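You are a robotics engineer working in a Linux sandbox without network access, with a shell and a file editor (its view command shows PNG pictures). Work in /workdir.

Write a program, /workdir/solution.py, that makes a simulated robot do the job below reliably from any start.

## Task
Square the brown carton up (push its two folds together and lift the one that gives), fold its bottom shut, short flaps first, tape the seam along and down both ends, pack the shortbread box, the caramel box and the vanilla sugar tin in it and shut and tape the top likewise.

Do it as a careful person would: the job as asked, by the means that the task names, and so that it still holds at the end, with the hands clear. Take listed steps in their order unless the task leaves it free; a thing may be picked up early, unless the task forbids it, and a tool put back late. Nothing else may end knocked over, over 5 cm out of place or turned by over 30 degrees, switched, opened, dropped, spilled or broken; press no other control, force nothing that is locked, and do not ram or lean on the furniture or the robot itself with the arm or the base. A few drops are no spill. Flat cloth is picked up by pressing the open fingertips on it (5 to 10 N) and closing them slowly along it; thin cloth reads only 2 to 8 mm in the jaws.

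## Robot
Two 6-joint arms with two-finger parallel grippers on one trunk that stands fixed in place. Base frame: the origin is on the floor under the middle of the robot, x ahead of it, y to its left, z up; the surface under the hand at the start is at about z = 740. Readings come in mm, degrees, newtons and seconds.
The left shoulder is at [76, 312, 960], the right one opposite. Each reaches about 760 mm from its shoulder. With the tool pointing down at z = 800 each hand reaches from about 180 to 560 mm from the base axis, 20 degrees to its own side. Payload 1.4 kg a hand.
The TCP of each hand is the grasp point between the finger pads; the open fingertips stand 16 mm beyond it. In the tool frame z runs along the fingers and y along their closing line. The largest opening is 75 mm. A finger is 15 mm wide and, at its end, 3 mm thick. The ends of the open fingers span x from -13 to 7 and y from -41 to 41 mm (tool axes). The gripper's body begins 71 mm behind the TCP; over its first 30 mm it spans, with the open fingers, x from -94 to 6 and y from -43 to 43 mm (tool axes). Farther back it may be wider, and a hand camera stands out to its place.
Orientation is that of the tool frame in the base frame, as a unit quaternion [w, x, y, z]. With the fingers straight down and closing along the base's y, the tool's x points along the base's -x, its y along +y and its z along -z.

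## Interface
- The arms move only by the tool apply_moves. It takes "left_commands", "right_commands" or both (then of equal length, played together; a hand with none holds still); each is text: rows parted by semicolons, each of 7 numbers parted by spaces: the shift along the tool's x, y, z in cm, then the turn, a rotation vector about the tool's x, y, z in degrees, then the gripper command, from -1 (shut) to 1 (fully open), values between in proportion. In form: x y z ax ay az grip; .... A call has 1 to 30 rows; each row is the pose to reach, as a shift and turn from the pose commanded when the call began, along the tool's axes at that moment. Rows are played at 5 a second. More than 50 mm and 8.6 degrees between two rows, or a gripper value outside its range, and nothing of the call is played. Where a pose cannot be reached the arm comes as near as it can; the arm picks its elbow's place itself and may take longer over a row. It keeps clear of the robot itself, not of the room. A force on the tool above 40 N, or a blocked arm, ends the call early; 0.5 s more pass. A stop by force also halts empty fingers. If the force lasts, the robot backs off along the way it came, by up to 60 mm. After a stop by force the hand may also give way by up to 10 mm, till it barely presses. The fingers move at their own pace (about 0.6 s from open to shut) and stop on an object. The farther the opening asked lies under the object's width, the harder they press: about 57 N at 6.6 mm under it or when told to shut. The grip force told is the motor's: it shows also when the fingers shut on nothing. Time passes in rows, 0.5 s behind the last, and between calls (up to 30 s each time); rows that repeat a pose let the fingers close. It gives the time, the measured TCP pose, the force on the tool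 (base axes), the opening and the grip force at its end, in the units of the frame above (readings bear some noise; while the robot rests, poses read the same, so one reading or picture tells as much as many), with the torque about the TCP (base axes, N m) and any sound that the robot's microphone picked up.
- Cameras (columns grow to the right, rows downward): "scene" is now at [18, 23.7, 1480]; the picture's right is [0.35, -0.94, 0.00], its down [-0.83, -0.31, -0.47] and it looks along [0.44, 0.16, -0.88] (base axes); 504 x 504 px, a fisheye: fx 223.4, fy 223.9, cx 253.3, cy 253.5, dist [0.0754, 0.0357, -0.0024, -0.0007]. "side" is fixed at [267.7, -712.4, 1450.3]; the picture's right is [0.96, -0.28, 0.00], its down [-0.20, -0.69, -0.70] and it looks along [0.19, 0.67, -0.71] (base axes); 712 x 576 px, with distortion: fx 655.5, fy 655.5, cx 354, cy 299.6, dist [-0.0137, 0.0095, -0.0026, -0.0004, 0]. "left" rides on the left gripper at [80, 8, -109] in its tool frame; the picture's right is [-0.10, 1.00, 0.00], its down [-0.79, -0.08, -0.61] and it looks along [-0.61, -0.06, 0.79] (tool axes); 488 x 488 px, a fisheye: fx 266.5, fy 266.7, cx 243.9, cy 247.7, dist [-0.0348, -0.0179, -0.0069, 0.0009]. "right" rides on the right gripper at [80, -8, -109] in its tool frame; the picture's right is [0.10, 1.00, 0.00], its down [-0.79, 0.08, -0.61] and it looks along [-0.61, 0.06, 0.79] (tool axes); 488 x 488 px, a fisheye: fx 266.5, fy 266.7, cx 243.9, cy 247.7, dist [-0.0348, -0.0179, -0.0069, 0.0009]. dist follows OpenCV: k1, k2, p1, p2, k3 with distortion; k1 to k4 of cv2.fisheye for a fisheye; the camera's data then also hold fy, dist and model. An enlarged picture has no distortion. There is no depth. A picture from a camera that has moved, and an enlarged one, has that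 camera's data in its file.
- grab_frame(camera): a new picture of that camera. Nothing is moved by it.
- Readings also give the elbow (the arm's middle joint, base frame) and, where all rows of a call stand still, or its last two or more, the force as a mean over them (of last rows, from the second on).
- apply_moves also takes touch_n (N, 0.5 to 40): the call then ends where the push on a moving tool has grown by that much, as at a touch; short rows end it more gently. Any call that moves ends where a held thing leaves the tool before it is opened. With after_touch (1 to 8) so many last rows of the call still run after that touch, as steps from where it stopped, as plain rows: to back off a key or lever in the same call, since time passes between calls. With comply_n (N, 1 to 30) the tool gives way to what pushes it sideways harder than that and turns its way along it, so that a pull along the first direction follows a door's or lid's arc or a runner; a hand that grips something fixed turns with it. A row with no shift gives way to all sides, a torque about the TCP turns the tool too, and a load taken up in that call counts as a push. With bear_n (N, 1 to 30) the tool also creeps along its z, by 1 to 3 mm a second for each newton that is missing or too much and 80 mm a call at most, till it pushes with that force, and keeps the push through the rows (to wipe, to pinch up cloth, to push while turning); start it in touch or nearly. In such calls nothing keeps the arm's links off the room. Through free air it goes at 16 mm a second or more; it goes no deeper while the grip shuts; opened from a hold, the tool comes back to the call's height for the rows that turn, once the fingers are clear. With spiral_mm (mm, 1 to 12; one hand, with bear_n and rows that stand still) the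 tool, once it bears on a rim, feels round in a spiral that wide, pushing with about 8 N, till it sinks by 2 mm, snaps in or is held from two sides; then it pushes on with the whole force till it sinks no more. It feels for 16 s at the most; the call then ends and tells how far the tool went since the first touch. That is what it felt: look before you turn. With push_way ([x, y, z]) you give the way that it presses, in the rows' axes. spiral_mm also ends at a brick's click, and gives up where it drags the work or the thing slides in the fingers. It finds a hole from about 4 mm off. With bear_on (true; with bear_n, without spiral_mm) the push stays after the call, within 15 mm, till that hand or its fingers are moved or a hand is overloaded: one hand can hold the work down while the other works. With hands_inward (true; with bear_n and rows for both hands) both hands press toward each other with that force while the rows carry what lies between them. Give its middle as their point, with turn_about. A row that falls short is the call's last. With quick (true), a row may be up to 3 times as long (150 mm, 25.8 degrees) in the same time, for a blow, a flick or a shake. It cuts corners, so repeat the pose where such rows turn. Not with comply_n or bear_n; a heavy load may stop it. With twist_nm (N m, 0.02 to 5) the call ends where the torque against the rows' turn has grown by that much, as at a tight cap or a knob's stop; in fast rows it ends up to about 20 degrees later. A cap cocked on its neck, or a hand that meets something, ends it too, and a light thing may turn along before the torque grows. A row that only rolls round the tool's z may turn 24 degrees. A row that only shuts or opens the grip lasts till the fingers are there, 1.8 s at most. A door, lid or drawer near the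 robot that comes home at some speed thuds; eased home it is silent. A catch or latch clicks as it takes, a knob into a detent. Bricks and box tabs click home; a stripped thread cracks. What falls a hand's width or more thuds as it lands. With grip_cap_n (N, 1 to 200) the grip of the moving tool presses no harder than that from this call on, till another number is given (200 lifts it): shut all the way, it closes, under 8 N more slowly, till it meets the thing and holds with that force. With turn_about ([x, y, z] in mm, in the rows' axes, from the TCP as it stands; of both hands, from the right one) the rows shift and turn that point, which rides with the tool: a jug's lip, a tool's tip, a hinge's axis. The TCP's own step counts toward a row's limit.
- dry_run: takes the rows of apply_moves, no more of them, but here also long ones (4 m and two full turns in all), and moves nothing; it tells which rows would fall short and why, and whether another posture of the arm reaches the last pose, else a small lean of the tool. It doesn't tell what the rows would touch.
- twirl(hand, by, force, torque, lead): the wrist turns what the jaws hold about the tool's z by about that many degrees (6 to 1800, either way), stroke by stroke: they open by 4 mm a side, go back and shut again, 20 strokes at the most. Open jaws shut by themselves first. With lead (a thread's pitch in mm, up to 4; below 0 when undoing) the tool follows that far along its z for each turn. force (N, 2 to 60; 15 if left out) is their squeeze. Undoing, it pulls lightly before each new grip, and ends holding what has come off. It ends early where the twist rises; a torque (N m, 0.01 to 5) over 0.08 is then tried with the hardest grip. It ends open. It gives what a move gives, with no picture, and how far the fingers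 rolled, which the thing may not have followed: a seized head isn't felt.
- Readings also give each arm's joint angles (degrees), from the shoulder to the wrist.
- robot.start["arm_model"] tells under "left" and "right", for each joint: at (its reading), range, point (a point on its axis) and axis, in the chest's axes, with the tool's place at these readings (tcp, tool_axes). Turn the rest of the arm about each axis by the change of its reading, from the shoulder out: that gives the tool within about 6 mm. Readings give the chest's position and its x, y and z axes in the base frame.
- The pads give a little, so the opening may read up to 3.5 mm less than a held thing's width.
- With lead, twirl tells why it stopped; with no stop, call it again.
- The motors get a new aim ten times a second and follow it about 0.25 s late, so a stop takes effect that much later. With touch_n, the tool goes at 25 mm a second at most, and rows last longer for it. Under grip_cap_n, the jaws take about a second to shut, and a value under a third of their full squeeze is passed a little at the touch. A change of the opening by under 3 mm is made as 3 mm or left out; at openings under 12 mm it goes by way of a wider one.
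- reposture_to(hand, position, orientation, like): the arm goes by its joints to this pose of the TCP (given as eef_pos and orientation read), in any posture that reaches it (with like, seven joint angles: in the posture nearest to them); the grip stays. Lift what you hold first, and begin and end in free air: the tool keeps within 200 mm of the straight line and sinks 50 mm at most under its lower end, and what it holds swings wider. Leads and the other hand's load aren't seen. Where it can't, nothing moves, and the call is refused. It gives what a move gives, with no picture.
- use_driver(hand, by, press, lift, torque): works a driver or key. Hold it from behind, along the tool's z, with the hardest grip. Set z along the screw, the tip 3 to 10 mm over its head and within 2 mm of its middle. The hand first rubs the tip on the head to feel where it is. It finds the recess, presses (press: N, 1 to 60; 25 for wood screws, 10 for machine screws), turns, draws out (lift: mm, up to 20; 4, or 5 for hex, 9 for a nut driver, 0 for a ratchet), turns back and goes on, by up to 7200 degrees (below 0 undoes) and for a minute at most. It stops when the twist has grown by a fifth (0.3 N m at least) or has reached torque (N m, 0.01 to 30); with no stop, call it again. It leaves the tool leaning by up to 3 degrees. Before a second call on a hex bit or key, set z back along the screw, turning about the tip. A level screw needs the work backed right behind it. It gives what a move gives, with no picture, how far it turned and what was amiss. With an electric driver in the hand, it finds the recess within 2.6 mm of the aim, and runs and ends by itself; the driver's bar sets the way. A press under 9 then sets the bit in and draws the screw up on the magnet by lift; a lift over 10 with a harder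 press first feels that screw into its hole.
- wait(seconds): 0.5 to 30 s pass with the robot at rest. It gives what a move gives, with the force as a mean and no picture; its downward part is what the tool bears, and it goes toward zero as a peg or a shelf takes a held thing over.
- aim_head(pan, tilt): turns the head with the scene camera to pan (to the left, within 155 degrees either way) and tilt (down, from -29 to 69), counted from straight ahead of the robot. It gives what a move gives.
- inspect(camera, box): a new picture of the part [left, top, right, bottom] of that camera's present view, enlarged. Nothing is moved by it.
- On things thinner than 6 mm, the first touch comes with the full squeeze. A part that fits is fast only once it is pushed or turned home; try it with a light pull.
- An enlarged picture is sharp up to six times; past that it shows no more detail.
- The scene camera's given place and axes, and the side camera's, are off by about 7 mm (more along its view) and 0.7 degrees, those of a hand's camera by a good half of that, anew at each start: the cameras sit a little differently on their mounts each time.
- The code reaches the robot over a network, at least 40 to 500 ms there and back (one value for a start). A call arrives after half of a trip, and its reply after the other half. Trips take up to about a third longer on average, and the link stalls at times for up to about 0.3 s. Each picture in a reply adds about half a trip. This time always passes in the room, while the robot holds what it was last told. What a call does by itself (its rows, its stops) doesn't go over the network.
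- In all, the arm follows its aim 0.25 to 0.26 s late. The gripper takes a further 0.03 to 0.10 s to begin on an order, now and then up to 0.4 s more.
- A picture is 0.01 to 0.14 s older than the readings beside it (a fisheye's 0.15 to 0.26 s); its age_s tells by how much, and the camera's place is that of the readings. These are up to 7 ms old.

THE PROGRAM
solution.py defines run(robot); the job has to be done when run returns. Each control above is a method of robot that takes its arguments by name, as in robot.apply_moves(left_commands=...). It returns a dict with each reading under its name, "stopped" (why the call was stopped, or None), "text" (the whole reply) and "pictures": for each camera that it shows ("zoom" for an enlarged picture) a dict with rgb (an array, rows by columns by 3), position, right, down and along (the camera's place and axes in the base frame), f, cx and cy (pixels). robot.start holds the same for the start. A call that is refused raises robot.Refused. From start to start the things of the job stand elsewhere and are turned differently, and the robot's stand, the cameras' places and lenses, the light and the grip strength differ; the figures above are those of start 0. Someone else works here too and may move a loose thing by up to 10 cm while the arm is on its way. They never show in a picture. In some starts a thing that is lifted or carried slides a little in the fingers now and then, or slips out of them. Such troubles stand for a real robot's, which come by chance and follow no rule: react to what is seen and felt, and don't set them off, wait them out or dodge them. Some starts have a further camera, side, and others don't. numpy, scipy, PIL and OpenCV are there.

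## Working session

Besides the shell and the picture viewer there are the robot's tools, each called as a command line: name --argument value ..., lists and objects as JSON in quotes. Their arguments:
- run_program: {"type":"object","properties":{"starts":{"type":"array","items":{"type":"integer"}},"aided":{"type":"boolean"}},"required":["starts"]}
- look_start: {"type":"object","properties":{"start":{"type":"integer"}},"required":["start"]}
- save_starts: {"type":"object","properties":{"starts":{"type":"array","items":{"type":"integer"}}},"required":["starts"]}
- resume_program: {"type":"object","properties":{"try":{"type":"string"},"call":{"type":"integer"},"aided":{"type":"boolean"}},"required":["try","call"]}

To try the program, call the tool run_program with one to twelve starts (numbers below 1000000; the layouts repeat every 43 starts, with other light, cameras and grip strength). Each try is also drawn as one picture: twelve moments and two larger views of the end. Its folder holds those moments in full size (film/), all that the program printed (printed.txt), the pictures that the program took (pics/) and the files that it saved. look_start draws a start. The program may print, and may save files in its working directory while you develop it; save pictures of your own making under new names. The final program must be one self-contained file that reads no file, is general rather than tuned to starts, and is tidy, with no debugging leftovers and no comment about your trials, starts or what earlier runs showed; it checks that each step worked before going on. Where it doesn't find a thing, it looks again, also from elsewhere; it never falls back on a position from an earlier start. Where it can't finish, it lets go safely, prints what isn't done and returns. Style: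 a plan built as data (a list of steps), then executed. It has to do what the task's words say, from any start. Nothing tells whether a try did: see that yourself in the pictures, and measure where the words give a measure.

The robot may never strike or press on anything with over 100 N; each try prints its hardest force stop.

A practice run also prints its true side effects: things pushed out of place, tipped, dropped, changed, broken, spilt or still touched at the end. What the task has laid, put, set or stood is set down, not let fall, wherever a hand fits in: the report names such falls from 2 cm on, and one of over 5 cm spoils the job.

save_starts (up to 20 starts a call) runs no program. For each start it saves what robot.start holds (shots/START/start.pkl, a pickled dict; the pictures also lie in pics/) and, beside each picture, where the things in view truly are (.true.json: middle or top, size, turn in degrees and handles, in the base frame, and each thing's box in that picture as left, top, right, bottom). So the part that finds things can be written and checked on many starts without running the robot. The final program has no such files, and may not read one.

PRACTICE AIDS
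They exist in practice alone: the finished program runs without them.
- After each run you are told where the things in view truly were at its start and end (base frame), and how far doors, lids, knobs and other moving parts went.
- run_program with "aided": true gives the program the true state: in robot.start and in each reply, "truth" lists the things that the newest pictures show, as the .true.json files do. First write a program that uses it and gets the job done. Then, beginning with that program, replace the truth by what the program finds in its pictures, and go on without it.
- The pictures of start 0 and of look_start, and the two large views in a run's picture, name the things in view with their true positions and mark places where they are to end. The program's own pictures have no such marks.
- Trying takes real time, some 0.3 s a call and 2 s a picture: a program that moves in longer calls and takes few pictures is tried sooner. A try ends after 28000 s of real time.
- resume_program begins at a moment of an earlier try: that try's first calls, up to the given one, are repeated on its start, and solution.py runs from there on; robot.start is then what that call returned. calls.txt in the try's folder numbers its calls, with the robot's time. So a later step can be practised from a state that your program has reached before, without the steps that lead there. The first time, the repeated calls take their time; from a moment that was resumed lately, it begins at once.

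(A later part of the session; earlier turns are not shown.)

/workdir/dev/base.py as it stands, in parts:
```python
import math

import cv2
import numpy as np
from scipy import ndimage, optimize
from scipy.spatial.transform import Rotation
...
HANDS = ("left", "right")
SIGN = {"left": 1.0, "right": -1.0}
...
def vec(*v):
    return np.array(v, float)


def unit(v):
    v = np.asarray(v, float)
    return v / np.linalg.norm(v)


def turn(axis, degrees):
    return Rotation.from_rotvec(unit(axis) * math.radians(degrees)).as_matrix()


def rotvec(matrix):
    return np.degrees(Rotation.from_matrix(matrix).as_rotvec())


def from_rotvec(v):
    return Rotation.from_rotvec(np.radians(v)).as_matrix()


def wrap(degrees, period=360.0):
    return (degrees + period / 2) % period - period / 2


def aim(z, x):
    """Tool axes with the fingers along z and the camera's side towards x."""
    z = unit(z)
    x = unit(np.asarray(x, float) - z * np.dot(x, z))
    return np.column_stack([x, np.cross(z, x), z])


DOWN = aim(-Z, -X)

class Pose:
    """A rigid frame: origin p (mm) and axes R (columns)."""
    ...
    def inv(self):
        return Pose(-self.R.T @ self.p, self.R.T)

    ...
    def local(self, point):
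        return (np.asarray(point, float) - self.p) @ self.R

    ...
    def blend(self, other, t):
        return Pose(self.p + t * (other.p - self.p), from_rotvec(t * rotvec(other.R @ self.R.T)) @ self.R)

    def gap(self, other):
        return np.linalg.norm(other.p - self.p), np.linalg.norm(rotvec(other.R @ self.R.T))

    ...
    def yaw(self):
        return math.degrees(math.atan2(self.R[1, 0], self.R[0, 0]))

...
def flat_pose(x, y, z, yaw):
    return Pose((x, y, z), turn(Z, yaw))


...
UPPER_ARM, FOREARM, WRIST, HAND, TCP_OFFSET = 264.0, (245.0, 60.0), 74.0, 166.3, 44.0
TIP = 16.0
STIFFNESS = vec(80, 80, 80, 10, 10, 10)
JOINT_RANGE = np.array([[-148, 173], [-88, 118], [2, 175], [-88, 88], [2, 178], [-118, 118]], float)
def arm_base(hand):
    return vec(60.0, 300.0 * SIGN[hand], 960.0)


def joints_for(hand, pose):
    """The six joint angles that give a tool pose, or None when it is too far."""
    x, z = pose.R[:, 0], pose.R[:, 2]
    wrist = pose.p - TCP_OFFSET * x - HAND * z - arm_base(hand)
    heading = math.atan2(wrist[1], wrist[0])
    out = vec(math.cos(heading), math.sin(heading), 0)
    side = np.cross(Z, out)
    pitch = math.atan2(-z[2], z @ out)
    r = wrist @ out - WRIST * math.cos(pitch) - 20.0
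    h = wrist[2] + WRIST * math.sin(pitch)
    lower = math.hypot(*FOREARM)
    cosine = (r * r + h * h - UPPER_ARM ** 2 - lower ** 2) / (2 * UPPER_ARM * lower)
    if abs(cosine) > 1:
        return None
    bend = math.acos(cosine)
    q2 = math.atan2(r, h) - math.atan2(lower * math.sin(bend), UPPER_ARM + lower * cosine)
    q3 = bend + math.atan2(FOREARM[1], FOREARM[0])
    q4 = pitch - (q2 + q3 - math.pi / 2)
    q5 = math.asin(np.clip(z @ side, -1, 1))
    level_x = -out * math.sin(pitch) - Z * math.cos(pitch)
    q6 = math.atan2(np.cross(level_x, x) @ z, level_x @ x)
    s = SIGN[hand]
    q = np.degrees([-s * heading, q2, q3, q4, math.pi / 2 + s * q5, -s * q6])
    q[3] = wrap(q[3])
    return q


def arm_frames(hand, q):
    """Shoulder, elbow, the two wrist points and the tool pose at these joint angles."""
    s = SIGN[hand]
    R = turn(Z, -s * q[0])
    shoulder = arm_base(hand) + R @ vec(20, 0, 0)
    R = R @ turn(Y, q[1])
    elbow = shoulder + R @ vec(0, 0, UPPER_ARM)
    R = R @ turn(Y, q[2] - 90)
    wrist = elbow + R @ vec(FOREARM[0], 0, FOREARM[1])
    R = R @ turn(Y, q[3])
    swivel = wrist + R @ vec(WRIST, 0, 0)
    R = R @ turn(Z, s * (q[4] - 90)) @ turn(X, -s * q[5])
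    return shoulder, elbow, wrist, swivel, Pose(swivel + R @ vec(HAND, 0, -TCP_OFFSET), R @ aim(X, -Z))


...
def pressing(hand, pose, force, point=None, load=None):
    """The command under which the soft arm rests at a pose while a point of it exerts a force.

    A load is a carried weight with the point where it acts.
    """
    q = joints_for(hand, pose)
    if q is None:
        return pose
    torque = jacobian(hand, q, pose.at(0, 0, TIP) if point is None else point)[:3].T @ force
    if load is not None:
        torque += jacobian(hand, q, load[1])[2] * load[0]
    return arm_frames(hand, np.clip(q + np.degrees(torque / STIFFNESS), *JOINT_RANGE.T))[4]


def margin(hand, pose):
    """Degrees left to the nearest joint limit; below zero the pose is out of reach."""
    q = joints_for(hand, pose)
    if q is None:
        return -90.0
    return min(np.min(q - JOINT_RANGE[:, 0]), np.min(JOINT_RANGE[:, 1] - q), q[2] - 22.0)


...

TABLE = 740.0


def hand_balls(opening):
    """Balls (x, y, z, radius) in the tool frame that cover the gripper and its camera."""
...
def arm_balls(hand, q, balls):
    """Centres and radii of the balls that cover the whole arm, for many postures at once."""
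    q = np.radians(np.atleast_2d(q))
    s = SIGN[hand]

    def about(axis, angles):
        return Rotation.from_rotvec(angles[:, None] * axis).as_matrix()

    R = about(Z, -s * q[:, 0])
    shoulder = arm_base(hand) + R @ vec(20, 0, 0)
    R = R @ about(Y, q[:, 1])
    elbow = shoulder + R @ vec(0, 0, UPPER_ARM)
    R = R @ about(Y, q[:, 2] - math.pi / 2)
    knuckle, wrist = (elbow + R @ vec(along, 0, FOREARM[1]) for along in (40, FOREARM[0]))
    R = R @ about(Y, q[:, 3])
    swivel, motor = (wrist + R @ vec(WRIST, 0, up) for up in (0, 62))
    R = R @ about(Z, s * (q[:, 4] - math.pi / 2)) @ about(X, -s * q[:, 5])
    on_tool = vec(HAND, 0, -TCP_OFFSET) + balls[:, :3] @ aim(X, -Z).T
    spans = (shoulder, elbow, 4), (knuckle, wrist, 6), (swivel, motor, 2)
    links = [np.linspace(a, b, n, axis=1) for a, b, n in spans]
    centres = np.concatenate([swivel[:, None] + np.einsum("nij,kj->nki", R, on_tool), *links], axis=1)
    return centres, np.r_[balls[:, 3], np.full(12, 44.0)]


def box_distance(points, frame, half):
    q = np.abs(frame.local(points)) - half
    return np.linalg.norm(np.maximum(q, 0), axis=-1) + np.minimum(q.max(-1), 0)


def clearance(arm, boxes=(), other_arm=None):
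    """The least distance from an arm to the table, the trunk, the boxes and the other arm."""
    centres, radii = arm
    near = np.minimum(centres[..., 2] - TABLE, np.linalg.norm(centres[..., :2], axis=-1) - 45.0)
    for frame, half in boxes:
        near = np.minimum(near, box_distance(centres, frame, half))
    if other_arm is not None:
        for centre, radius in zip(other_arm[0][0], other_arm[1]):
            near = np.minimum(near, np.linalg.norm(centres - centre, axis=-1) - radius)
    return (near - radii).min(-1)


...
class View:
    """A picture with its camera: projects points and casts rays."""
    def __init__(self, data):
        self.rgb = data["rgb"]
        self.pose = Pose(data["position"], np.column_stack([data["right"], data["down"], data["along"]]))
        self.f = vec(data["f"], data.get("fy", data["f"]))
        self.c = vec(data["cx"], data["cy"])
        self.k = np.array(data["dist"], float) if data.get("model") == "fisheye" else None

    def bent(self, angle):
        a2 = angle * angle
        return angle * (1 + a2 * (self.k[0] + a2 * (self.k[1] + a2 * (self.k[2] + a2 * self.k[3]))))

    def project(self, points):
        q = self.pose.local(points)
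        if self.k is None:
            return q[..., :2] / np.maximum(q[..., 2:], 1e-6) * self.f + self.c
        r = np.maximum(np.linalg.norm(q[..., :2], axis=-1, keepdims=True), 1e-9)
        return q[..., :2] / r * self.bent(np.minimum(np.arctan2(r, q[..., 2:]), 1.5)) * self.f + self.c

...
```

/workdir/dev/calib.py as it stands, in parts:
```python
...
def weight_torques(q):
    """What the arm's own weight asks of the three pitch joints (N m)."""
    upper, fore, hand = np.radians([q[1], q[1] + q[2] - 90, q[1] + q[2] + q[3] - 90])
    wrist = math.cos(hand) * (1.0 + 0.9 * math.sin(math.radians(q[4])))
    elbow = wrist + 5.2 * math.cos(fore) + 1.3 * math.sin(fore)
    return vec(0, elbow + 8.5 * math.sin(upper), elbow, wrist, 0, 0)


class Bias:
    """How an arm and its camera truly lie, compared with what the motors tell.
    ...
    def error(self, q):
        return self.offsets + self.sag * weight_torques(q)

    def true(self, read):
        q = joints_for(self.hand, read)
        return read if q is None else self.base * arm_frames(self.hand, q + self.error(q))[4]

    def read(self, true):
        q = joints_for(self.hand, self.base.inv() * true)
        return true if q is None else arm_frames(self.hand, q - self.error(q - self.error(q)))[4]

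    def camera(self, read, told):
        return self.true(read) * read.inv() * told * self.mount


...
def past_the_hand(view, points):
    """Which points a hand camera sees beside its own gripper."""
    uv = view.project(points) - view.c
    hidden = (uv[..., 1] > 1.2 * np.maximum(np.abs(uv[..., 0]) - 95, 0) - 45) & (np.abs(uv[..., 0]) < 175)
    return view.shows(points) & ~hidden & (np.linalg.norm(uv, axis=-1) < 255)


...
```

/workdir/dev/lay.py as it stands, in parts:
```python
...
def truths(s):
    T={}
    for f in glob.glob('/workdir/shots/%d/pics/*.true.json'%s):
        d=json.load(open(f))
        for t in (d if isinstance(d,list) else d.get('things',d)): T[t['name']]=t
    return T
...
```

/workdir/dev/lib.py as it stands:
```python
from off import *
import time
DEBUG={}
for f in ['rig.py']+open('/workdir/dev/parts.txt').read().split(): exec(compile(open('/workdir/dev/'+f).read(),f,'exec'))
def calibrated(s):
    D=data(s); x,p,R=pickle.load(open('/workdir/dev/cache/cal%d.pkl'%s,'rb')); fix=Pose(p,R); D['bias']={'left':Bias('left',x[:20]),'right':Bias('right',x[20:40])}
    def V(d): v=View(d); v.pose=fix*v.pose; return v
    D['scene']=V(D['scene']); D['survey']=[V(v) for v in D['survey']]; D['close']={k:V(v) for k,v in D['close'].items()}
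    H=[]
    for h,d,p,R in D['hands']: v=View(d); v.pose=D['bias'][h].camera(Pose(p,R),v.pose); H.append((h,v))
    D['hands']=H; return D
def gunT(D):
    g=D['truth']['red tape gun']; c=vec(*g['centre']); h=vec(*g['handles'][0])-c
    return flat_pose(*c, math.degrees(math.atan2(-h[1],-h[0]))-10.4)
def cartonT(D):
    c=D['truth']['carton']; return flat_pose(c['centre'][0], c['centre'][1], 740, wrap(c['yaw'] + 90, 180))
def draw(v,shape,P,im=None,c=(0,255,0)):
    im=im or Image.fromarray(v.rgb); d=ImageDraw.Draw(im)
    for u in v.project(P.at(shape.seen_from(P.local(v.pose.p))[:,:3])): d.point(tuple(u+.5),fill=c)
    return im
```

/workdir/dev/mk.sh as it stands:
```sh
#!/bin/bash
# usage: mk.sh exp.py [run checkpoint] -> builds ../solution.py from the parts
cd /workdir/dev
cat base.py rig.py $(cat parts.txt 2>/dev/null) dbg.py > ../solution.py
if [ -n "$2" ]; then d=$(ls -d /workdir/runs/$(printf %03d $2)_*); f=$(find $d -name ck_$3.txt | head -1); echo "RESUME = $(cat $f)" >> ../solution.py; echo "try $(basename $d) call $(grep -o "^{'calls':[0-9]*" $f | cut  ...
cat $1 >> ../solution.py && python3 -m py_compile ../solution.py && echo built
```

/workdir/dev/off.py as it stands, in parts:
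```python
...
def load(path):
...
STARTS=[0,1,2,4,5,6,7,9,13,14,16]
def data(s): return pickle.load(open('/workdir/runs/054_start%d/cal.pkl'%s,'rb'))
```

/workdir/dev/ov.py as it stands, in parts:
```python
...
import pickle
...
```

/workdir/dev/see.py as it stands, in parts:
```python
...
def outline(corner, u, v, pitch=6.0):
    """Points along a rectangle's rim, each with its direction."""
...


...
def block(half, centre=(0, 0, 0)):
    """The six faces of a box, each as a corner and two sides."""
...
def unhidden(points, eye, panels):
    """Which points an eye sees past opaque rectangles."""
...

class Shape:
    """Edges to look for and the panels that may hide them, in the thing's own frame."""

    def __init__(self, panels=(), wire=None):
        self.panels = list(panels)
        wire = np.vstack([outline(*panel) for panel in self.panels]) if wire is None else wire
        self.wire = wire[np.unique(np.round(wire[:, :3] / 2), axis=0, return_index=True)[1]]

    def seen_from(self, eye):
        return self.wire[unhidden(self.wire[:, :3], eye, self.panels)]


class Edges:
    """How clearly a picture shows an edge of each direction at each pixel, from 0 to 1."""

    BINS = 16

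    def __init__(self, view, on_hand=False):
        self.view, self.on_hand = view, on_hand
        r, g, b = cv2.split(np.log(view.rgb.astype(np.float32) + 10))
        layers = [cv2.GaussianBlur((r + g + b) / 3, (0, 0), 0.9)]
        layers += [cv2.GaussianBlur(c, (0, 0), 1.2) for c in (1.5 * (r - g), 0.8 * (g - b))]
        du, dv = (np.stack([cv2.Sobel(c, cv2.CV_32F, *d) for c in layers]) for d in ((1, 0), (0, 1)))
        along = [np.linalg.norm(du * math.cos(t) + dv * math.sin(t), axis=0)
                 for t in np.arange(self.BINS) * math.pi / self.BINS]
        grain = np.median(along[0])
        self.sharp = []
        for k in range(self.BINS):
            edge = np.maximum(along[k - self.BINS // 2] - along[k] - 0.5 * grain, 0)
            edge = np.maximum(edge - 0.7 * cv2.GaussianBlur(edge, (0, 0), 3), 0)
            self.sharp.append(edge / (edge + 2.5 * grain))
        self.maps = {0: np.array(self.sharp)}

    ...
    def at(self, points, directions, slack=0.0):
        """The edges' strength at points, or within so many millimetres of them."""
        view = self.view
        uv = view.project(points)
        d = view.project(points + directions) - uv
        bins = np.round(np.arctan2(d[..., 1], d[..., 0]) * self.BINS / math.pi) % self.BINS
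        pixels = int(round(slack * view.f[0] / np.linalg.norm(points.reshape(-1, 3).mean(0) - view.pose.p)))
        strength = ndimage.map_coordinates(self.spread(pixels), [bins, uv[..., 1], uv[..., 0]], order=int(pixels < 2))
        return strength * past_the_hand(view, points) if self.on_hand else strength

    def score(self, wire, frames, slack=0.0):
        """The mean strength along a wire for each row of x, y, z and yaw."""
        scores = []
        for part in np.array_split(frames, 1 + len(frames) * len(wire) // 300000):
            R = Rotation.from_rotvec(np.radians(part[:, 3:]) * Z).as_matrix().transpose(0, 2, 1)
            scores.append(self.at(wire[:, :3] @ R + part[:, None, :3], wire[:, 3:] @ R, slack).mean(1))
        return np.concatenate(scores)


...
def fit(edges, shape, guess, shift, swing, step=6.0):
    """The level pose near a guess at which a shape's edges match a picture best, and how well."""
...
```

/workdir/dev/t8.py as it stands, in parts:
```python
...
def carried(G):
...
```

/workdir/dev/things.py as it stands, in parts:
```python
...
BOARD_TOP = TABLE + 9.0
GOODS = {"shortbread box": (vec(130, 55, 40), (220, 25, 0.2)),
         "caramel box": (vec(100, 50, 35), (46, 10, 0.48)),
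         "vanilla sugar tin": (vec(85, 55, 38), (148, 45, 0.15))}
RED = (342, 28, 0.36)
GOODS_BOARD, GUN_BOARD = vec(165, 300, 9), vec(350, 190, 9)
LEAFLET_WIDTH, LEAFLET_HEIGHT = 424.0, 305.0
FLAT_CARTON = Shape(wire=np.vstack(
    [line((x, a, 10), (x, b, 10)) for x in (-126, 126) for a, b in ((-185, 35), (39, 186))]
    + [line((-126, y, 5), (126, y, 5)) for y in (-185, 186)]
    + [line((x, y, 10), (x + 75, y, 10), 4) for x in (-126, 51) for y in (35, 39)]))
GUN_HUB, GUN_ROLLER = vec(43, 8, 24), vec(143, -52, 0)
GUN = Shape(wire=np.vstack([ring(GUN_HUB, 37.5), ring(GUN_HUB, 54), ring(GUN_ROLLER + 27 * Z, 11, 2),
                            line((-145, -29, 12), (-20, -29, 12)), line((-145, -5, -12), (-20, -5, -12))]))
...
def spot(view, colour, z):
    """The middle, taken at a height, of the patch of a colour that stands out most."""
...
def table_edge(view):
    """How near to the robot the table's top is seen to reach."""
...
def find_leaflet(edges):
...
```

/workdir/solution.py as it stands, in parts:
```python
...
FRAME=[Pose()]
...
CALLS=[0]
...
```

```bash
cd /workdir/dev; mkdir -p old; cp base.py rig.py dbg.py see.py calib.py old/; mv t[0-9]*.py cal[1-6].py col.py e2.py kin.py ov.py old/ 2>/dev/null; python3 - <<'E'
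s=open('base.py').read()
s=s.replace("import math\n\n","import math\nfrom collections import namedtuple\nfrom itertools import product\n\n")
s=s.replace('''def turn(axis, degrees):
    return Rotation.from_rotvec(unit(axis) * math.radians(degrees)).as_matrix()
''','''def cross(a, b):
    return vec(a[1] * b[2] - a[2] * b[1], a[2] * b[0] - a[0] * b[2], a[0] * b[1] - a[1] * b[0])


def sin(degrees):
    return math.sin(math.radians(degrees))


def cos(degrees):
    return math.cos(math.radians(degrees))


def turn(axis, degrees):
    return cv2.Rodrigues(unit(axis) * math.radians(degrees))[0]
''')
s=s.replace("np.column_stack([x, np.cross(z, x), z])","np.array([x, cross(z, x), z]).T")
s=s.replace("side = np.cross(Z, out)","side = cross(Z, out)").replace("np.cross(level_x, x)","cross(level_x, x)")
a=s.index('def arm_frames'); b=s.index('def margin')
s=s[:a]+'''def arm_chain(hand, q):
    """A point on each joint's axis, these axes, and the tool's pose."""
    s = SIGN[hand]
    R = turn(Z, -s * q[0])
    pitch_axis = R[:, 1]
    shoulder = arm_base(hand) + R @ vec(20, 0, 0)
    R = R @ turn(Y, q[1])
    elbow = shoulder + R @ vec(0, 0, UPPER_ARM)
    R = R @ turn(Y, q[2] - 90)
    wrist = elbow + R @ vec(FOREARM[0], 0, FOREARM[1])
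    R = R @ turn(Y, q[3])
    swivel, swivel_axis = wrist + R @ vec(WRIST, 0, 0), s * R[:, 2]
    R = R @ turn(Z, s * (q[4] - 90)) @ turn(X, -s * q[5])
    return (np.array([arm_base(hand), shoulder, elbow, wrist, swivel, swivel]),
            np.array([-s * Z, pitch_axis, pitch_axis, pitch_axis, swivel_axis, -s * R[:, 0]]),
            Pose(swivel + R @ vec(HAND, 0, -TCP_OFFSET), R @ FORWARD))


def tool_at(hand, q):
    return arm_chain(hand, q)[2]


def torques(hand, q, force, point):
    """The joint torques (N m) with which a point of the tool exerts a force."""
    points, axes, _ = arm_chain(hand, q)
    return np.cross(axes, point - points) @ force / 1000


def pressing(hand, pose, force, point):
    """The command under which the soft arm rests at a pose while a point of it exerts a force."""
    q = joints_for(hand, pose)
    if q is None:
        return pose
    return tool_at(hand, q + np.degrees(torques(hand, q, force, point) / STIFFNESS))


'''+s[b:]
s=s.replace("DOWN = aim(-Z, -X)","DOWN, FORWARD = aim(-Z, -X), aim(X, -Z)").replace("@ aim(X, -Z).T","@ FORWARD.T")
s=s.replace("TABLE = 740.0\n","TABLE = 740.0\nSTAND = Pose((0, 0, 790)), vec(165, 400, 100)\n")
s=s.replace("the table, the trunk, the boxes","the table, the robot's stand, the boxes").replace("for frame, half in boxes:","for frame, half in (STAND, *boxes):")
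open('base.py','w').write(s)

s=open('calib.py').read()
s=s.replace('''        return read if q is None else self.base * arm_frames(self.hand, q + self.error(q))[4]''','''        return read if q is None else self.base * tool_at(self.hand, q + self.error(q))''')
s=s.replace('''        return true if q is None else arm_frames(self.hand, q - self.error(q - self.error(q)))[4]''','''        if q is None:
            return true
        return tool_at(self.hand, np.clip(q - self.error(q - self.error(q)), *JOINT_RANGE.T))''')
s=s.replace("math.cos(hand) * (1.0 + 0.9 * math.sin(math.radians(q[4])))","cos(hand) * (1.0 + 0.9 * sin(q[4]))").replace("np.radians([q[1], q[1] + q[2] - 90, q[1] + q[2] + q[3] - 90])","q[1], q[1] + q[2] - 90, q[1] + q[2] + q[3] - 90").replace("5.2 * math.cos(fore) + 1.3 * math.sin(fore)","5.2 * cos(fore) + 1.3 * sin(fore)").replace("8.5 * math.sin(upper)","8.5 * sin(upper)")
open('calib.py','w').write(s)

s=open('see.py').read()
a=s.index('class Shape:'); b=s.index('class Edges:')
s=s[:a]+'''class Shape:
    """Edges to look for and the panels that may hide them, in the thing's own frame."""

    def __init__(self, panels=(), wire=None):
        self.panels = list(panels)
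        wire = np.vstack([outline(*panel) for panel in self.panels]) if wire is None else wire
        self.wire = wire[np.unique(np.round(wire[:, :3] / 2), axis=0, return_index=True)[1]]

    def seen_from(self, eye):
        return self.wire[unhidden(self.wire[:, :3], eye, self.panels)]


def placed(panels, frame):
    return [(frame.at(corner), frame.R @ u, frame.R @ v) for corner, u, v in panels]


'''+s[b:]
s=s.replace('''    def __init__(self, view, on_hand=False):
        self.view, self.on_hand = view, on_hand
''','''    def __init__(self, view):
        self.view = view
''')
s=s.replace('''        return strength * past_the_hand(view, points) if self.on_hand else strength
''','''        clear = ndimage.map_coordinates(view.clear, [uv[..., 1], uv[..., 0]], order=0)
        return np.sum(strength * clear, -1) / np.maximum(np.sum(clear, -1), 0.4 * clear.shape[-1] + 1e-9)
''').replace('''"""The edges' strength at points, or within so many millimetres of them."""''','''"""The mean strength of the edges at those points that can be seen, or within a slack of them."""''').replace("wire[:, 3:] @ R, slack).mean(1))","wire[:, 3:] @ R, slack))").replace('"""The mean strength along a wire for each row of x, y, z and yaw."""','"""The same for a wire that is put at each row of x, y, z and yaw."""')
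open('see.py','w').write(s)
s=open('base.py').read()
s=s.replace('''if data.get("model") == "fisheye" else None
''','''if data.get("model") == "fisheye" else None
        self.clear = np.ones(self.rgb.shape[:2], np.uint8)

    def hide(self, centres, radii):
        """Notes the parts of the picture that balls cover."""
        depths = self.pose.local(centres)[:, 2]
        for (u, v), radius, depth in zip(self.project(centres), radii, depths):
            if depth > radius + 20:
                cv2.circle(self.clear, (int(u), int(v)), int(self.f[0] * (radius + 2) / depth), 0, -1)
''')
open('base.py','w').write(s)
E
cat > rig.py <<'E'


# ---------------------------------------------------------------- motion

class Trouble(Exception):
    """A step did not work out."""


Key = namedtuple("Key", "pose force point", defaults=(None, None))
Key.__doc__ = "A tool pose at which a point of the tool (the fingertip, if none is given) exerts a force."


def other(hand):
    return "left" if hand == "right" else "right"


def tip_at(point, R):
    return Pose(point - TIP * R[:, 2], R)


class Rig:
    """The robot, moved by true poses in the base frame."""

    def __init__(self, robot):
        self.robot = robot
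        self.now = dict(robot.start)
        self.bias, self.head_fix, self.head = {h: Bias(h) for h in HANDS}, Pose(), None
        self.told = {h: self.read(h) for h in HANDS}
        self.sent = {h: self.pose(h) for h in HANDS}
        self.jaw = {h: min(1.0, self.opening(h) / 37.5 - 1) for h in HANDS}
        self.carried = {h: np.zeros((0, 4)) for h in HANDS}
        self.load = {h: None for h in HANDS}
        self.boxes = {}
        self.heard = []
        self.dice = np.random.default_rng(0)

    def call(self, name, **arguments):
        reply = getattr(self.robot, name)(**arguments)
        self.now.update(reply)
        self.heard += [word.strip() for row in reply["text"].splitlines() if row.startswith("heard:")
                       for word in row[6:].split(",")]
        return reply

    def read(self, hand):
        w, x, y, z = self.now[hand + "_orientation"]
        return Pose(self.now[hand + "_eef_pos"], Rotation.from_quat([x, y, z, w]).as_matrix())

    def pose(self, hand):
        return self.bias[hand].true(self.read(hand))

    def force(self, hand):
        return np.array(self.now[hand + "_contact_force"], float)

    def opening(self, hand):
        return self.now[hand + "_opening"]

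    def adopt(self, biases, head_fix):
        self.bias, self.head_fix = biases, head_fix
        self.sent = {h: biases[h].true(self.told[h]) for h in HANDS}

    def look(self, point=None, radius=None):
        """The head's whole picture, or an enlarged one of the room around a point."""
        if point is None:
            view = self.head = View(self.call("grab_frame", camera="scene")["pictures"]["scene"])
        else:
            half = radius * self.head.f[0] / np.linalg.norm(point - self.head.pose.p)
            middle = np.clip(self.head.project(point), half, vec(*self.head.clear.shape[::-1]) - half)
            box = [int(v) for v in (*(middle - half), *(middle + half))]
            view = View(self.call("inspect", camera="scene", box=box)["pictures"]["zoom"])
        view.pose = self.head_fix * view.pose
        for hand in HANDS:
            centres, radii = self.arm(hand)
            view.hide(centres[0], radii)
        return view

    def snapshot(self, hand):
        """A hand camera's picture, with the camera's place as told."""
        self.call("wait", seconds=0.5)
        return View(self.call("grab_frame", camera=hand)["pictures"][hand])

    def glance(self, hand):
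        """A hand camera's picture, with the camera's true place and the gripper left out."""
        view = self.snapshot(hand)
        view.pose = self.bias[hand].camera(self.read(hand), view.pose)
        balls = hand_balls(self.opening(hand))[:20]
        view.hide(self.pose(hand).at(balls[:, :3]), balls[:, 3])
        return view

    def command(self, hand, pose):
        """What the motors are told, so that the tool and its load come to a pose."""
        if self.load[hand] is not None:
            weight, point = self.load[hand]
            pose = pressing(hand, pose, weight * Z, pose.at(point))
        return self.bias[hand].read(pose)

    def play(self, rows, **options):
        """Plays equally long lists of poses, one for each hand. Tells why it stopped early."""
        for first in range(0, len(next(iter(rows.values()))), 30):
            told = {h: [self.command(h, pose) for pose in poses[first:first + 30]] for h, poses in rows.items()}
            commands = {h + "_commands": "; ".join(
                "%.3f %.3f %.3f %.3f %.3f %.3f %.3f" % (*(step.p / 10), *rotvec(step.R), self.jaw[h])
                for step in (self.told[h].inv() * pose for pose in poses)) for h, poses in told.items()}
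            reply = self.call("apply_moves", **commands, **options)
            stopped = reply["stopped"] or ("out of reach" if "out of reach" in reply["text"] else None)
            for hand, poses in rows.items():
                self.told[hand] = self.read(hand) if stopped else told[hand][-1]
                self.sent[hand] = self.pose(hand) if stopped else poses[first:first + 30][-1]
            if stopped:
                return stopped
        return None

    def move(self, ways, step=20.0, swing=5.0, hold=0, **options):
        """Straight lines through poses or keys; the hands reach their n-th ones together."""
        def aim_of(hand, key):
            if isinstance(key, Pose) or key.force is None:
                return key if isinstance(key, Pose) else key.pose
            return pressing(hand, key.pose, key.force, key.pose.at(0, 0, TIP) if key.point is None else key.point)

        rows, at = {h: [] for h in ways}, {h: self.sent[h] for h in ways}
        for i in range(max(map(len, ways.values()))):
            goal = {h: aim_of(h, way[min(i, len(way) - 1)]) for h, way in ways.items()}
            n = max(1, math.ceil(np.max([np.divide(at[h].gap(goal[h]), (step, swing)) for h in ways]) - 1e-6))
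            for h in ways:
                rows[h] += [at[h].blend(goal[h], (k + 1) / n) for k in range(n)]
            at = goal
        stopped = self.play({h: r + r[-1:] * hold for h, r in rows.items()}, **options)
        if stopped and "touch_n" not in options:
            raise Trouble("a move was stopped: %s" % stopped)
        return stopped

    def go(self, hand, *way, **options):
        return self.move({hand: way}, **options)

    def set_jaws(self, width, *hands):
        """The opening that the hands take up during their next move."""
        for hand in hands:
            self.jaw[hand] = float(np.clip(width / 37.5 - 1, -1, 1))

    def grip(self, hand, width, rows=4, **options):
        self.set_jaws(width, hand)
        self.play({hand: [self.sent[hand]] * rows}, **options)
        return self.opening(hand)

    def arm(self, hand, q=None):
        opening = max(self.opening(hand), 37.5 * (self.jaw[hand] + 1))
        balls = np.vstack([hand_balls(opening), self.carried[hand]])
        return arm_balls(hand, joints_for(hand, self.pose(hand)) if q is None else q, balls)

    def route(self, hand, start, goal, wanted=30.0):
        """Postures from start to goal that keep clear of what is known to stand around."""
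        neighbour = self.arm(other(hand))

        def room(q):
            return clearance(self.arm(hand, q), self.boxes.values(), neighbour)

        def ways(bends):
            return np.clip(start + (goal - start) * t + humps @ bends, *(JOINT_RANGE + (5, -5)).T)

        t = np.linspace(0, 1, 25)[:, None]
        ends = np.minimum(room(np.array([start, goal])) - 3.0, wanted)
        weights = vec(3, 3, 2.5, 2, 1.5, 1)
        humps = np.hstack([np.sin(math.pi * t), np.sin(2 * math.pi * t) / 2, np.sin(3 * math.pi * t) / 3])
        need = np.minimum(wanted, np.minimum(ends[0] + 200 * t[:, 0], ends[1] + 200 * (1 - t[:, 0])))
        best, spread = np.zeros((3, 6)), 0.0
        for attempt in range(20):
            bends = best + spread * self.dice.normal(size=(60 if spread else 1, 3, 6))
            bends[0] = best
            q = ways(bends)
            lack = np.maximum(need - room(q.reshape(-1, 6)).reshape(len(q), -1), 0)
            cost = 10 * lack.sum(1) + np.linalg.norm(np.diff(q, axis=1) * weights, axis=-1).sum(1)
            k = np.argmin(cost)
            best, spread = bends[k], 18.0 * 0.9 ** attempt
            if lack[k].max() < 1.0 and attempt % 5 == 0:
                break
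        if lack[k].max() > 15.0:
            raise Trouble("no free way for the %s arm" % hand)
        return q[k]

    def travel(self, hand, goal):
        """Takes a hand through free air to a pose."""
        if margin(hand, goal) < 0:
            raise Trouble("out of the %s arm's reach" % hand)
        if np.all(np.array(self.sent[hand].gap(goal)) < 1.0):
            return
        way = self.route(hand, joints_for(hand, self.sent[hand]), joints_for(hand, goal))
        fine = np.column_stack([np.interp(np.linspace(0, 24, 241), np.arange(25), column) for column in way.T])
        poses = [tool_at(hand, q) for q in fine] + [goal]
        rows, last = [], self.sent[hand]
        for pose, following in zip(poses, poses[1:]):
            if np.any(np.array(last.gap(following)) > (36.0, 7.0)):
                rows.append(pose)
                last = pose
        if self.play({hand: rows + [goal]}):
            raise Trouble("the %s arm was stopped on its way" % hand)
E
grep -n "heard" /workdir/runs/046_start14/calls.txt | head -3; python3 - <<'E'
import sys; sys.path.insert(0,'/workdir/dev')
from lib import *
import importlib.util
sp=importlib.util.spec_from_file_location('ob','/workdir/dev/old/base.py'); ob=importlib.util.module_from_spec(sp); sp.loader.exec_module(ob)
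for h in HANDS:
    q=vec(20,10,100,40,70,30); P=tool_at(h,q); f=vec(3,-4,5)
    print(P.gap(ob.arm_frames(h,q)[4]), pressing(h,P,f,P.at(0,0,16)).gap(ob.pressing(h,P,f)))
t=time.time()
for i in range(1000): margin(h,P)
print(time.time()-t)
E
```

```text
(np.float64(1.1368683772161603e-13), np.float64(3.073830729661311e-15)) (np.float64(0.001473837641237118), np.float64(0.00037489225075458175))
(np.float64(1.1368683772161603e-13), np.float64(3.073830729661311e-15)) (np.float64(0.002507869574527794), np.float64(0.0007473435621330887))
0.030505895614624023
```

```bash
cd /workdir/dev; cat > strokes.py <<'E'


# ---------------------------------------------------------------- the carton
#
# A standing carton's frame lies in the middle of its walls' upper rim, with x along the seam to the
# robot's left. Its sides count from there: 0 left end, 1 near side, 2 right end, 3 far side.
# A lying carton's frame lies on the table under its middle, with x from its open end away.

HALF = (112.0, 76.5)
WALL, FLAP, CARD = 101.0, 75.0, 3.0
TALL, SHORT = WALL + FLAP + 0.5, WALL + CARD


def hinge(carton, side):
    """A frame on the middle of a flap's crease: x outward, y along the crease."""
    return (carton * Pose(R=turn(Z, 90 * side))).along(HALF[side % 2], 0, 0)


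def on_flap(crease, angle, radius, along=0.0):
    return crease.at(-radius * sin(angle), along, radius * cos(angle))


def flap_panel(side, angle):
    crease, half = hinge(Pose(), side).along(0.5, 0, 1.5 * (side % 2)), HALF[1 - side % 2] - 1.5
    return crease.at(0, -half, 0), 2 * half * crease.R[:, 1], on_flap(crease, angle, FLAP) - crease.p


def carton_panels(flaps, height):
    walls = [(crease.at(1.5, -half, 0), 2 * half * crease.R[:, 1], -height * Z)
             for side in range(4) for crease, half in [(hinge(Pose(), side), HALF[1 - side % 2] + 1.5)]]
    return walls + [flap_panel(side, angle) for side, angle in enumerate(flaps)]


def laid(height):
    """A standing carton's frame in that of the same carton lying on its near side."""
    return Pose(((FLAP - height) / 2, 0, HALF[1] + 1.5), aim(-X, Y))


def tube_panels(skew):
    """The lying, open carton, with its ends' walls raised to an angle."""
    rise = 2 * HALF[1] * vec(0, -cos(skew), sin(skew))
    corners = [vec(-(TALL + FLAP) / 2, y, 3) for y in (HALF[0], -HALF[0])]
    corners += [corners[1] + rise, corners[0] + rise]
    return [(a, b - a, (TALL + FLAP) * X) for a, b in zip(corners, corners[1:] + corners[:1])]


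def flap_grip(carton, side, roll, along=0.0, bend=0.0):
    """The tool pinching an upright flap, leaning along the crease by roll and outward by bend."""
    crease = hinge(carton, side)
    facing = Y if roll * 1e3 + 1e-3 > 0 else -Y
    return crease * Pose((0, along, FLAP - 23), turn(Y, -bend) @ turn(X, roll) @ aim(-Z, -facing))


def fold_stroke(carton, side, edge, tilt):
    """Folds a flap inward by pressing down on its rim with a slope of the shut fingers.

    The slope is their back (edge 0) or one of their sides (1 or -1); tilt leans the hand along the crease.
    """
    crease, long = hinge(carton, side), side % 2
    keys = []
    for angle, lean, push, lift in ((0, 5, 0, 22), (3, 5, 1, 0), (20, 10, 5 + 2 * long, 0), (45, 18, 6 + 2 * long, 0),
                                    (68, 20, 6 + 2 * long, 0), (90, 20, 6.5 + 3.5 * long, 0),
                                    (92 + 3 * long, 20, 6.5 + 7.5 * long, 0),
                                    (60, 20, 0, 0), (30, 10, 0, 15), (5, 5, 0, 22)):
        if edge:
            R = turn(Z, tilt) @ turn(Y, -45) @ aim(-Z, edge * Y)
            slope, end = vec(0, -13.3 * edge, -3.4), vec(0, -3 * edge, TIP)
        else:
            R = turn(X, tilt) @ turn(Y, -lean) @ aim(-Z, X)
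            slope, end = vec(-24.4, 0, 2.4), vec(-7, 0, TIP)
        touching, radius = (slope, FLAP) if angle < 70 else (end, 58)
        point = on_flap(crease, angle, radius, 0 if long else 0.55 * tilt) + (lift + CARD * long) * Z
        keys.append(Key(Pose(point - crease.R @ R @ touching, crease.R @ R), -push * Z, point))
    return keys


def crease_stroke(carton, side, tilt):
    """Bends a leaning flap on, far past level, so that it springs back no farther than level."""
    crease = hinge(carton, side)
    keys = []
    for angle, radius, lean, push in ((10, 90, 35, 0), (35, 50, 35, 0), (65, 50, 35, 2.5), (90, 50, 35, 5),
                                      (110, 50, 30, 5.5), (122, 50, 27, 5.5)):
        R = crease.R @ turn(X, tilt) @ turn(Y, lean) @ aim(-Z, X)
        normal = crease.R @ vec(cos(angle), 0, sin(angle))
        point = on_flap(crease, angle, radius, 0.8 * tilt) + 0.5 * normal
        touching = vec(*np.clip(-normal @ R[:, :2] * (20, 10), (-7, -3), (7, 3)), TIP)
        keys.append(Key(Pose(point - R @ touching, R), -push * normal, point))
    return keys


# ---------------------------------------------------------------- the tape gun
#
# Its frame has x from the handle to the roller and z up as it lies on its side.

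GUN_WEIGHT = 4.3
GUN_BALLS = np.array([(a, -18, 0, 17) for a in range(-140, -10, 25)]
                     + [(43 + 32 * cos(t), 6 + 32 * sin(t), c, 24) for t in range(0, 360, 45) for c in (-8, 8)]
                     + [(a, b, c, 14) for a, b in ((100, -35), (125, -35), (140, -49)) for c in (-16, 16)], float)


def gun_grip(lean, working=True):
    """The tool on the handle, in the gun's frame; for work its camera looks toward the roll."""
    return Pose((-48 if working else -55, -18, 0), turn(Y, -lean) @ aim(-Z, X if working else -X))


def gun_at(carton, along, up, slant):
    """The gun over the seam's line, with its roller at a place and its handle rising at a slant."""
    R = turn(Y, -slant) @ np.column_stack([-X, Z, Y])
    return carton * Pose(vec(along, 0, up) - R @ GUN_ROLLER, R)


def tape_stroke(carton, grip, places):
    """Keys from rows of the roller's place, the slant and the pushes along the seam and down."""
    return [Key(gun_at(carton, along, up, slant) * grip, carton.R @ vec(forward, 0, -down), carton.at(along, 0, up))
            for along, up, slant, forward, down in places]


UP_THE_END = ((-150, -55, 110, 0, 0), (-123, -55, 110, 4, 0), (-123, -5, 105, 4, 0), (-122, 12, 95, 2, 0),
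              (-110, 22, 85, 0, 0), (-98, 19, 80, 0, 1), (-92, 16, 80, 1, 5), (-55, 16, 80, 1, 7))
ALONG_THE_SEAM = ((-20, 16, 65, 1, 7), (20, 16, 50, 1, 7), (60, 16, 42, 1, 7), (95, 16, 38, 1, 7))
DOWN_THE_END = ((112, 17, 36, 0, 1), (126, 5, 35, 0, 0), (124, -10, 35, -2, 0), (123, -55, 35, -4, 0),
                (123, -55, 58, -4, 0))


def hold_stroke(carton, pitch, yaw):
    """Presses both long flaps down near the left end, with a fingertip on each."""
    R = carton.R @ turn(Z, yaw) @ turn(Y, 90 - pitch) @ aim(-Z, X)
    return [Key(Pose(carton.at(75, 0, up) - R @ vec(5, 0, TIP), R), -push * Z)
            for up, push in ((75, 0), (45, 0), (25, 8), (8, 15), (4, 18))]


def pin_stroke(carton, along, lean, heading, roll):
    """Pins the carton to the table with a fingertip beside the seam."""
    R = carton.R @ turn(Z, heading) @ turn(Y, lean) @ turn(Z, roll) @ DOWN
    return [Key(tip_at(carton.at(along, -52, up), R), -push * Z) for up, push in ((45, 0), (10, 0), (6, 15))]
E
echo "calib.py see.py things.py strokes.py" > parts.txt
cat > mkworld.py <<'E'
from lib import *
from multiprocessing import Pool
def one(s):
    D=calibrated(s); v=D['scene']; T=D['truth']; sc,L,lean=find_leaflet(Edges(v))
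    B={}
    B['leaflet']=(L*Pose(R=turn(Y,lean))*Pose((20,0,LEAFLET_HEIGHT/2)),vec(22,LEAFLET_WIDTH/2,LEAFLET_HEIGHT/2))
    for n in GOODS: B[n]=(flat_pose(*T[n]['centre'],T[n]['yaw']),GOODS[n][0]/2)
    c=T['caramel box']; B['goods board']=(flat_pose(*c['centre'][:2],744.5,c['yaw']),GOODS_BOARD/2)
    c=T['tape board']; B['gun board']=(flat_pose(*c['centre'][:2],744.5,c['yaw']+90),GUN_BOARD/2)
    return s,dict(edge=table_edge(v),boxes={k:(p.p,p.R,h) for k,(p,h) in B.items()},gun=(gunT(D).p,gunT(D).R),flat=(cartonT(D).p,cartonT(D).R))
if __name__=='__main__': pickle.dump(dict(Pool(2).map(one,STARTS)),open('cache/worlds.pkl','wb'))
E
python3 mkworld.py; cat >> lib.py <<'E'
def worlds():
    W=pickle.load(open('/workdir/dev/cache/worlds.pkl','rb'))
    for w in W.values(): w['boxes']={k:(Pose(p,R),h) for k,(p,R,h) in w['boxes'].items()}; w['gun']=Pose(*w['gun']); w['flat']=Pose(*w['flat'])
    return W
E
cat > t.py <<'E'
from lib import *
import lay
W=worlds()
for s,w in W.items():
    C=w['flat']; B=w['boxes']
    print(s,'edge',w['edge'],'C',C.p[:2],round(C.yaw),'gap right',[round(float(box_distance(C.at(x,-260,5),*B['gun board']))) for x in (-40,0,40)],'left',[round(float(box_distance(C.at(x,111,5),*B['goods board']))) for x in (-40,0,40)])
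for s in range(20):
    T=lay.truths(s)
    try:
        C=flat_pose(*T['carton']['centre'][:2],740,wrap(T['carton']['yaw']+90,180)); c=T['tape board']; b=(flat_pose(*c['centre'][:2],744.5,c['yaw']+90),GUN_BOARD/2); c=T['caramel box']; g=(flat_pose(*c['centre'][:2],744.5,c['yaw']),GOODS_BOARD/2)
        print(s,C.p[:2],round(C.yaw),[round(float(box_distance(C.at(x,-260,5),*b))) for x in (-40,0,40)],[round(float(box_distance(C.at(x,111,5),*g))) for x in (-40,0,40)])
    except KeyError as e: print(s,'no',e)
E
python3 t.py | tail -31
```

```text
0 edge 252.0 C [430. -99.] -2 gap right [90, 97, 104] left [143, 125, 108]
1 edge 254.0 C [507.  -4.] -9 gap right [93, 85, 76] left [94, 104, 114]
2 edge 190.0 C [ 352. -149.] -2 gap right [11, 10, 9] left [27, 29, 30]
4 edge 302.0 C [ 493. -157.] 11 gap right [105, 104, 104] left [113, 90, 67]
5 edge 302.0 C [456.  -8.] 5 gap right [113, 116, 118] left [49, 48, 52]
6 edge 296.0 C [ 470. -106.] 8 gap right [93, 99, 105] left [51, 46, 42]
7 edge 254.0 C [426.  -4.] -6 gap right [103, 96, 96] left [125, 101, 78]
9 edge 192.0 C [ 302. -102.] 13 gap right [72, 89, 106] left [128, 92, 56]
13 edge 300.0 C [ 491. -152.] 6 gap right [11, 13, 15] left [58, 61, 78]
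14 edge 202.0 C [395.  -8.] -12 gap right [39, 34, 28] left [54, 60, 85]
16 edge 300.0 C [ 498. -105.] 0 gap right [75, 75, 75] left [98, 68, 38]
0 no 'carton'
1 no 'carton'
2 no 'carton'
3 no 'carton'
4 no 'carton'
5 no 'carton'
6 no 'carton'
7 no 'carton'
8 no 'carton'
9 no 'carton'
10 no 'carton'
11 no 'carton'
12 no 'carton'
13 no 'carton'
14 no 'carton'
15 no 'carton'
16 no 'carton'
17 no 'carton'
18 no 'carton'
19 no 'carton'
```

```bash
cd /workdir/dev; cat > bench.py <<'E'


# ---------------------------------------------------------------- the bench

SURVEY_POSTURES = ((-4, 16, 107, 75, 40, -28), (-12, 5, 135, 25, 36, 48), (17, -26, 146, -3, 41, 58),
                   (20, -17, 149, 7, 90, 78), (54, 22, 107, 48, 144, 19), (45, 38, 75, 65, 113, -9),
                   (54, 51, 49, 62, 95, 40), (56, -26, 98, 78, 99, 16), (31, -1, 123, 19, 129, -31),
                   (67, 11, 118, 48, 114, -94))


class Bench:
    """What is known of the table and the things on it, and the looks that keep it up to date."""

    def __init__(self, rig):
        self.rig, self.boxes = rig, rig.boxes
        self.edge = None

    def aside(self, *hands, wide=False):
        """Takes hands out of the head's view."""
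        for hand in hands:
            s = SIGN[hand]
            self.rig.travel(hand, Pose((200, 560 * s, 1000), turn(Z, 60 * s) @ DOWN) if wide
                            else Pose((290, 390 * s, 1000), DOWN))

    def calibrate(self):
        rig = self.rig
        rig.adopt(rig.bias, Pose())
        self.boxes.update(low=(Pose((450, 0, 780)), vec(300, 700, 40)), high=(Pose((720, 0, 890)), vec(220, 700, 150)))
        rig.set_jaws(75, *HANDS)
        self.aside(*HANDS, wide=True)
        rig.call("aim_head", pan=0, tilt=58)
        rig.look()
        views = [rig.look(vec(450, y, TABLE), radius) for y, radius in ((-120, 340), (270, 350), (-480, 385))]
        shots = []
        for hand in HANDS:
            for q in SURVEY_POSTURES:
                rig.travel(hand, rig.bias[hand].true(tool_at(hand, q)))
                view = rig.snapshot(hand)
                shots.append((hand, rig.read(hand), view))
            self.aside(hand, wide=True)
        rig.adopt(*calibrate(views, shots))

    def survey(self):
        """Finds the table's edge, the leaflet, and the goods and the gun with their boards."""
        self.aside(*HANDS, wide=True)
        view = self.rig.look()
        self.edge = table_edge(view)
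        score, foot, lean = find_leaflet(Edges(view))
        if score < 0.5:
            raise Trouble("the leaflet was not found")
        sheet = vec(22, LEAFLET_WIDTH / 2, LEAFLET_HEIGHT / 2)
        self.boxes["leaflet"] = (foot * Pose(R=turn(Y, lean))).along(20, 0, sheet[2]), sheet
        middle = [self.find_goods(name, view) for name in GOODS][1]
        for name, size, load in (("goods board", GOODS_BOARD, middle), ("gun board", GUN_BOARD, self.find_gun(view))):
            guess = flat_pose(*load.p[:2], TABLE + size[2] / 2, load.yaw)
            self.boxes[name] = self.find(name, [Shape(block(size / 2)[-1:])], guess, 30, 12, 0.4)[0], size / 2
        for name in ("low", "high"):
            self.boxes.pop(name, None)

    def find(self, name, shapes, guess, shift, swing, needed):
        """The pose of the best of some shapes, and its number; it is sought farther afield if need be."""
        size = np.linalg.norm(shapes[0].wire[:, :3], axis=1).max()
        for attempt in range(3):
            if attempt:
                self.aside(*HANDS, wide=True)
                shift, swing = max(shift, 125), max(swing, 35)
            view = self.rig.look(guess.p, size + 0.6 * shift) if attempt < 2 else self.look_over(guess.p)
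            edges = Edges(view)
            fits = [fit(edges, shape, guess, shift, swing, 5 + shift / 45) for shape in shapes]
            best = int(np.argmax([score for score, _ in fits]))
            if fits[best][0] > needed:
                return fits[best][1], best
        raise Trouble("the %s was not found" % name)

    def look_over(self, point):
        """A picture of a place by the camera of the nearer hand."""
        hand = "left" if point[1] > 0 else "right"
        out = unit((point - arm_base(hand)) * (1, 1, 0))
        reach = min(380.0, (point - arm_base(hand)) @ out)
        self.rig.travel(hand, Pose(arm_base(hand) + reach * out + 70 * Z, aim(out - Z, out + Z)))
        view = self.rig.glance(hand)
        self.aside(hand, wide=True)
        return view

    def find_goods(self, name, view=None):
        size, colour = GOODS[name]
        guess = spot(view or self.rig.look(), colour, BOARD_TOP + 0.7 * size[2])
        pose = self.find(name, [Shape(block(size / 2))], flat_pose(*guess[:2], BOARD_TOP + size[2] / 2, 0), 12, 90, 0.3)[0]
        self.boxes[name] = pose, size / 2
        return pose

    def find_gun(self, view=None, guess=None):
        if guess is None:
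            guess, shift = flat_pose(*spot(view or self.rig.look(), RED, 795)[:2], GUN_LEVEL, 0), 120
        else:
            shift = 20
        pose = self.find("tape gun", [GUN], guess, shift, 10 + shift / 4, 0.45)[0]
        self.boxes["gun"] = pose, vec(155, 62, 29)
        return pose
E
sed -i 's/^GUN_HUB, GUN_ROLLER = /GUN_LEVEL = BOARD_TOP + 29.0\nGUN_HUB, GUN_ROLLER = /' things.py
echo "calib.py see.py things.py strokes.py bench.py job.py" > parts.txt
cat > job.py <<'E'


class Job:
    def __init__(self, robot):
        self.rig = Rig(robot)
        self.bench = Bench(self.rig)
E
cat > dbg.py <<'E'


# ======================= dev only
np.set_printoptions(precision=1, suppress=True, linewidth=200)
TRUTH = {}; CALLS=[0]; FRAME=[Pose()]
def fm(v,n=0): return '('+' '.join('%.*f'%(n,x) for x in v)+')'
_call=Rig.call
def _counted(self,name,**a):
    r=_call(self,name,**a); CALLS[0]+=1
    for t in r.get('truth') or []: TRUTH[t['name'].replace('brown carton ', '').replace('brown ','')] = t
    if r.get('stopped') and 'touch_n' not in a: print('   !stop',CALLS[0],str(r['stopped'])[:110])
    for l in r['text'].split('\n'):
        if any(w in l for w in ('out of reach','leant','slid','slip','left the')) or l.startswith('heard') and set(l[6:].replace(',',' ').split())-{'rip'}: print('   !',CALLS[0],l[:130])
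    return r
Rig.call=_counted
def show(rig, tag='', hands=HANDS, st=False):
    s = '%-7s' % (tag,); F=FRAME[0]
    for h in hands:
        p = rig.pose(h)
        s += ' %s%s F%s' % (h[0].upper(), fm(F.local(p.at(0,0,16))), fm(rig.force(h)@F.R))
        if 0.3<rig.opening(h)<74: s+=' o%.1f'%rig.opening(h)
    print(s, end='' if st else '\n')
    if st: state('',keys=st)
def state(tag='', keys=True):
    T=TRUTH; s = ' <%s> ' % tag
    if 'carton' in T: s += 'c%s y%.0f t%s ' % (fm(FRAME[0].local(T['carton']['centre'])), T['carton']['yaw'], T['carton']['tilt'])
    for k in sorted(T, key=lambda k: k.split()[::-1]):
        if 'now' in T[k]:
            n=''.join(w[0] for w in k.split()[:2])
            if (keys is True and (abs(T[k]['now'])>2 and n not in('bw','rw') or n=='lw')) or (keys is not True and n in keys): s += '%s=%.0f ' % (n, T[k]['now'])
    print(s)
def ctruth():
    """middle of the walls; x toward the left wall, y toward the back wall"""
    g=lambda n:vec(*TRUTH[n]['centre'])
    l,r=g('left wall'),g('right wall'); c=(l+r)/2; x=unit(l-r); y=g('back wall')-g('carton'); y=unit(y-x*(x@y))
    return Pose(c,np.column_stack([x,y,np.cross(x,y)]))
def gtruth():
    g=TRUTH['red tape gun']; c=vec(*g['centre']); h=vec(*g['handles'][0])-c
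    return flat_pose(*c, math.degrees(math.atan2(-h[1],-h[0]))-10.4)
SIDE=[None]
def side(rig,point,size):
    if SIDE[0] is None:
        try: SIDE[0]=View(rig.call('grab_frame',camera='side')['pictures']['side'])
        except Exception: SIDE[0]=False
    v=SIDE[0]
    if not v: return
    uv=v.project(np.array(point,float)); r=size/2*v.f[0]/np.linalg.norm(point-v.pose.p)
    rig.call('inspect',camera='side',box=[int(a) for a in (max(0,uv[0]-r*1.23),max(0,uv[1]-r),min(712,uv[0]+r*1.23),min(576,uv[1]+r))])
def ck(job,name):
    import pickle,base64,io,zlib
    rig=job.rig; keep=rig.robot,rig.now; rig.robot=rig.now=None
    if rig.head is not None: rig.head.rgb=None
    G=globals()
    class P(pickle.Pickler):
        def persistent_id(self,o): return o.__name__ if isinstance(o,type) and G.get(o.__name__) is o and o.__module__==__name__ else None
    b=io.BytesIO(); P(b).dump((CALLS[0],FRAME[0],job)); rig.robot,rig.now=keep
    open('ck_%s.txt'%name,'w').write("{'calls':%d,'data':%r}"%(CALLS[0],base64.b64encode(zlib.compress(b.getvalue())).decode())); print('ck',name,CALLS[0])
def boot(robot):
    import pickle,base64,io,zlib
    if 'RESUME' not in globals(): return Job(robot)
    G=globals()
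    class U(pickle.Unpickler):
        def persistent_load(self,n): return G[n]
    CALLS[0],FRAME[0],old=U(io.BytesIO(zlib.decompress(base64.b64decode(RESUME['data'])))).load()
    job=Job(robot)
    for new,o in ((job.rig,old.rig),(job.bench,old.bench),(job,old)):
        new.__dict__.update({k:v for k,v in o.__dict__.items() if k not in('rig','bench','robot','now')})
    return job
E
cat > e.py <<'E'
def run(robot):
    job=boot(robot); rig,b=job.rig,job.bench
    b.calibrate(); b.survey(); print(b.edge,{k:fm([*p.p[:2],p.yaw]) for k,(p,h) in b.boxes.items()})
    ck(job,'seen')
    C=b.find('carton',[FLAT_CARTON],flat_pose(410,-150,740,-5),140,35,.35)[0]; FRAME[0]=C; state('flat')
    rig.set_jaws(0,*HANDS)
    def k(h,y,z,f=0,x=0): return Key(tip_at(C.at(x,y+SIGN[h]*110,z),C.R@turn(Y,-20)@turn(X,-20*SIGN[h])@DOWN),-f*Z)
    for h in HANDS: rig.travel(h,k(h,0,60).pose)
    rig.move({h:[k(h,0,15),k(h,0,8,5)] for h in HANDS},step=8); show(rig,'on',st=True)
    rig.move({h:[k(h,15,8,5)] for h in HANDS},step=5); show(rig,'drag',st=True)
    rig.move({h:[k(h,15,8,5,30)] for h in HANDS},step=5); show(rig,'drag',st=True)
    rig.move({h:[k(h,15,60,0,30)] for h in HANDS},step=10); show(rig,'up',st=True)
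E
./mk.sh e.py
```

```text
built
```

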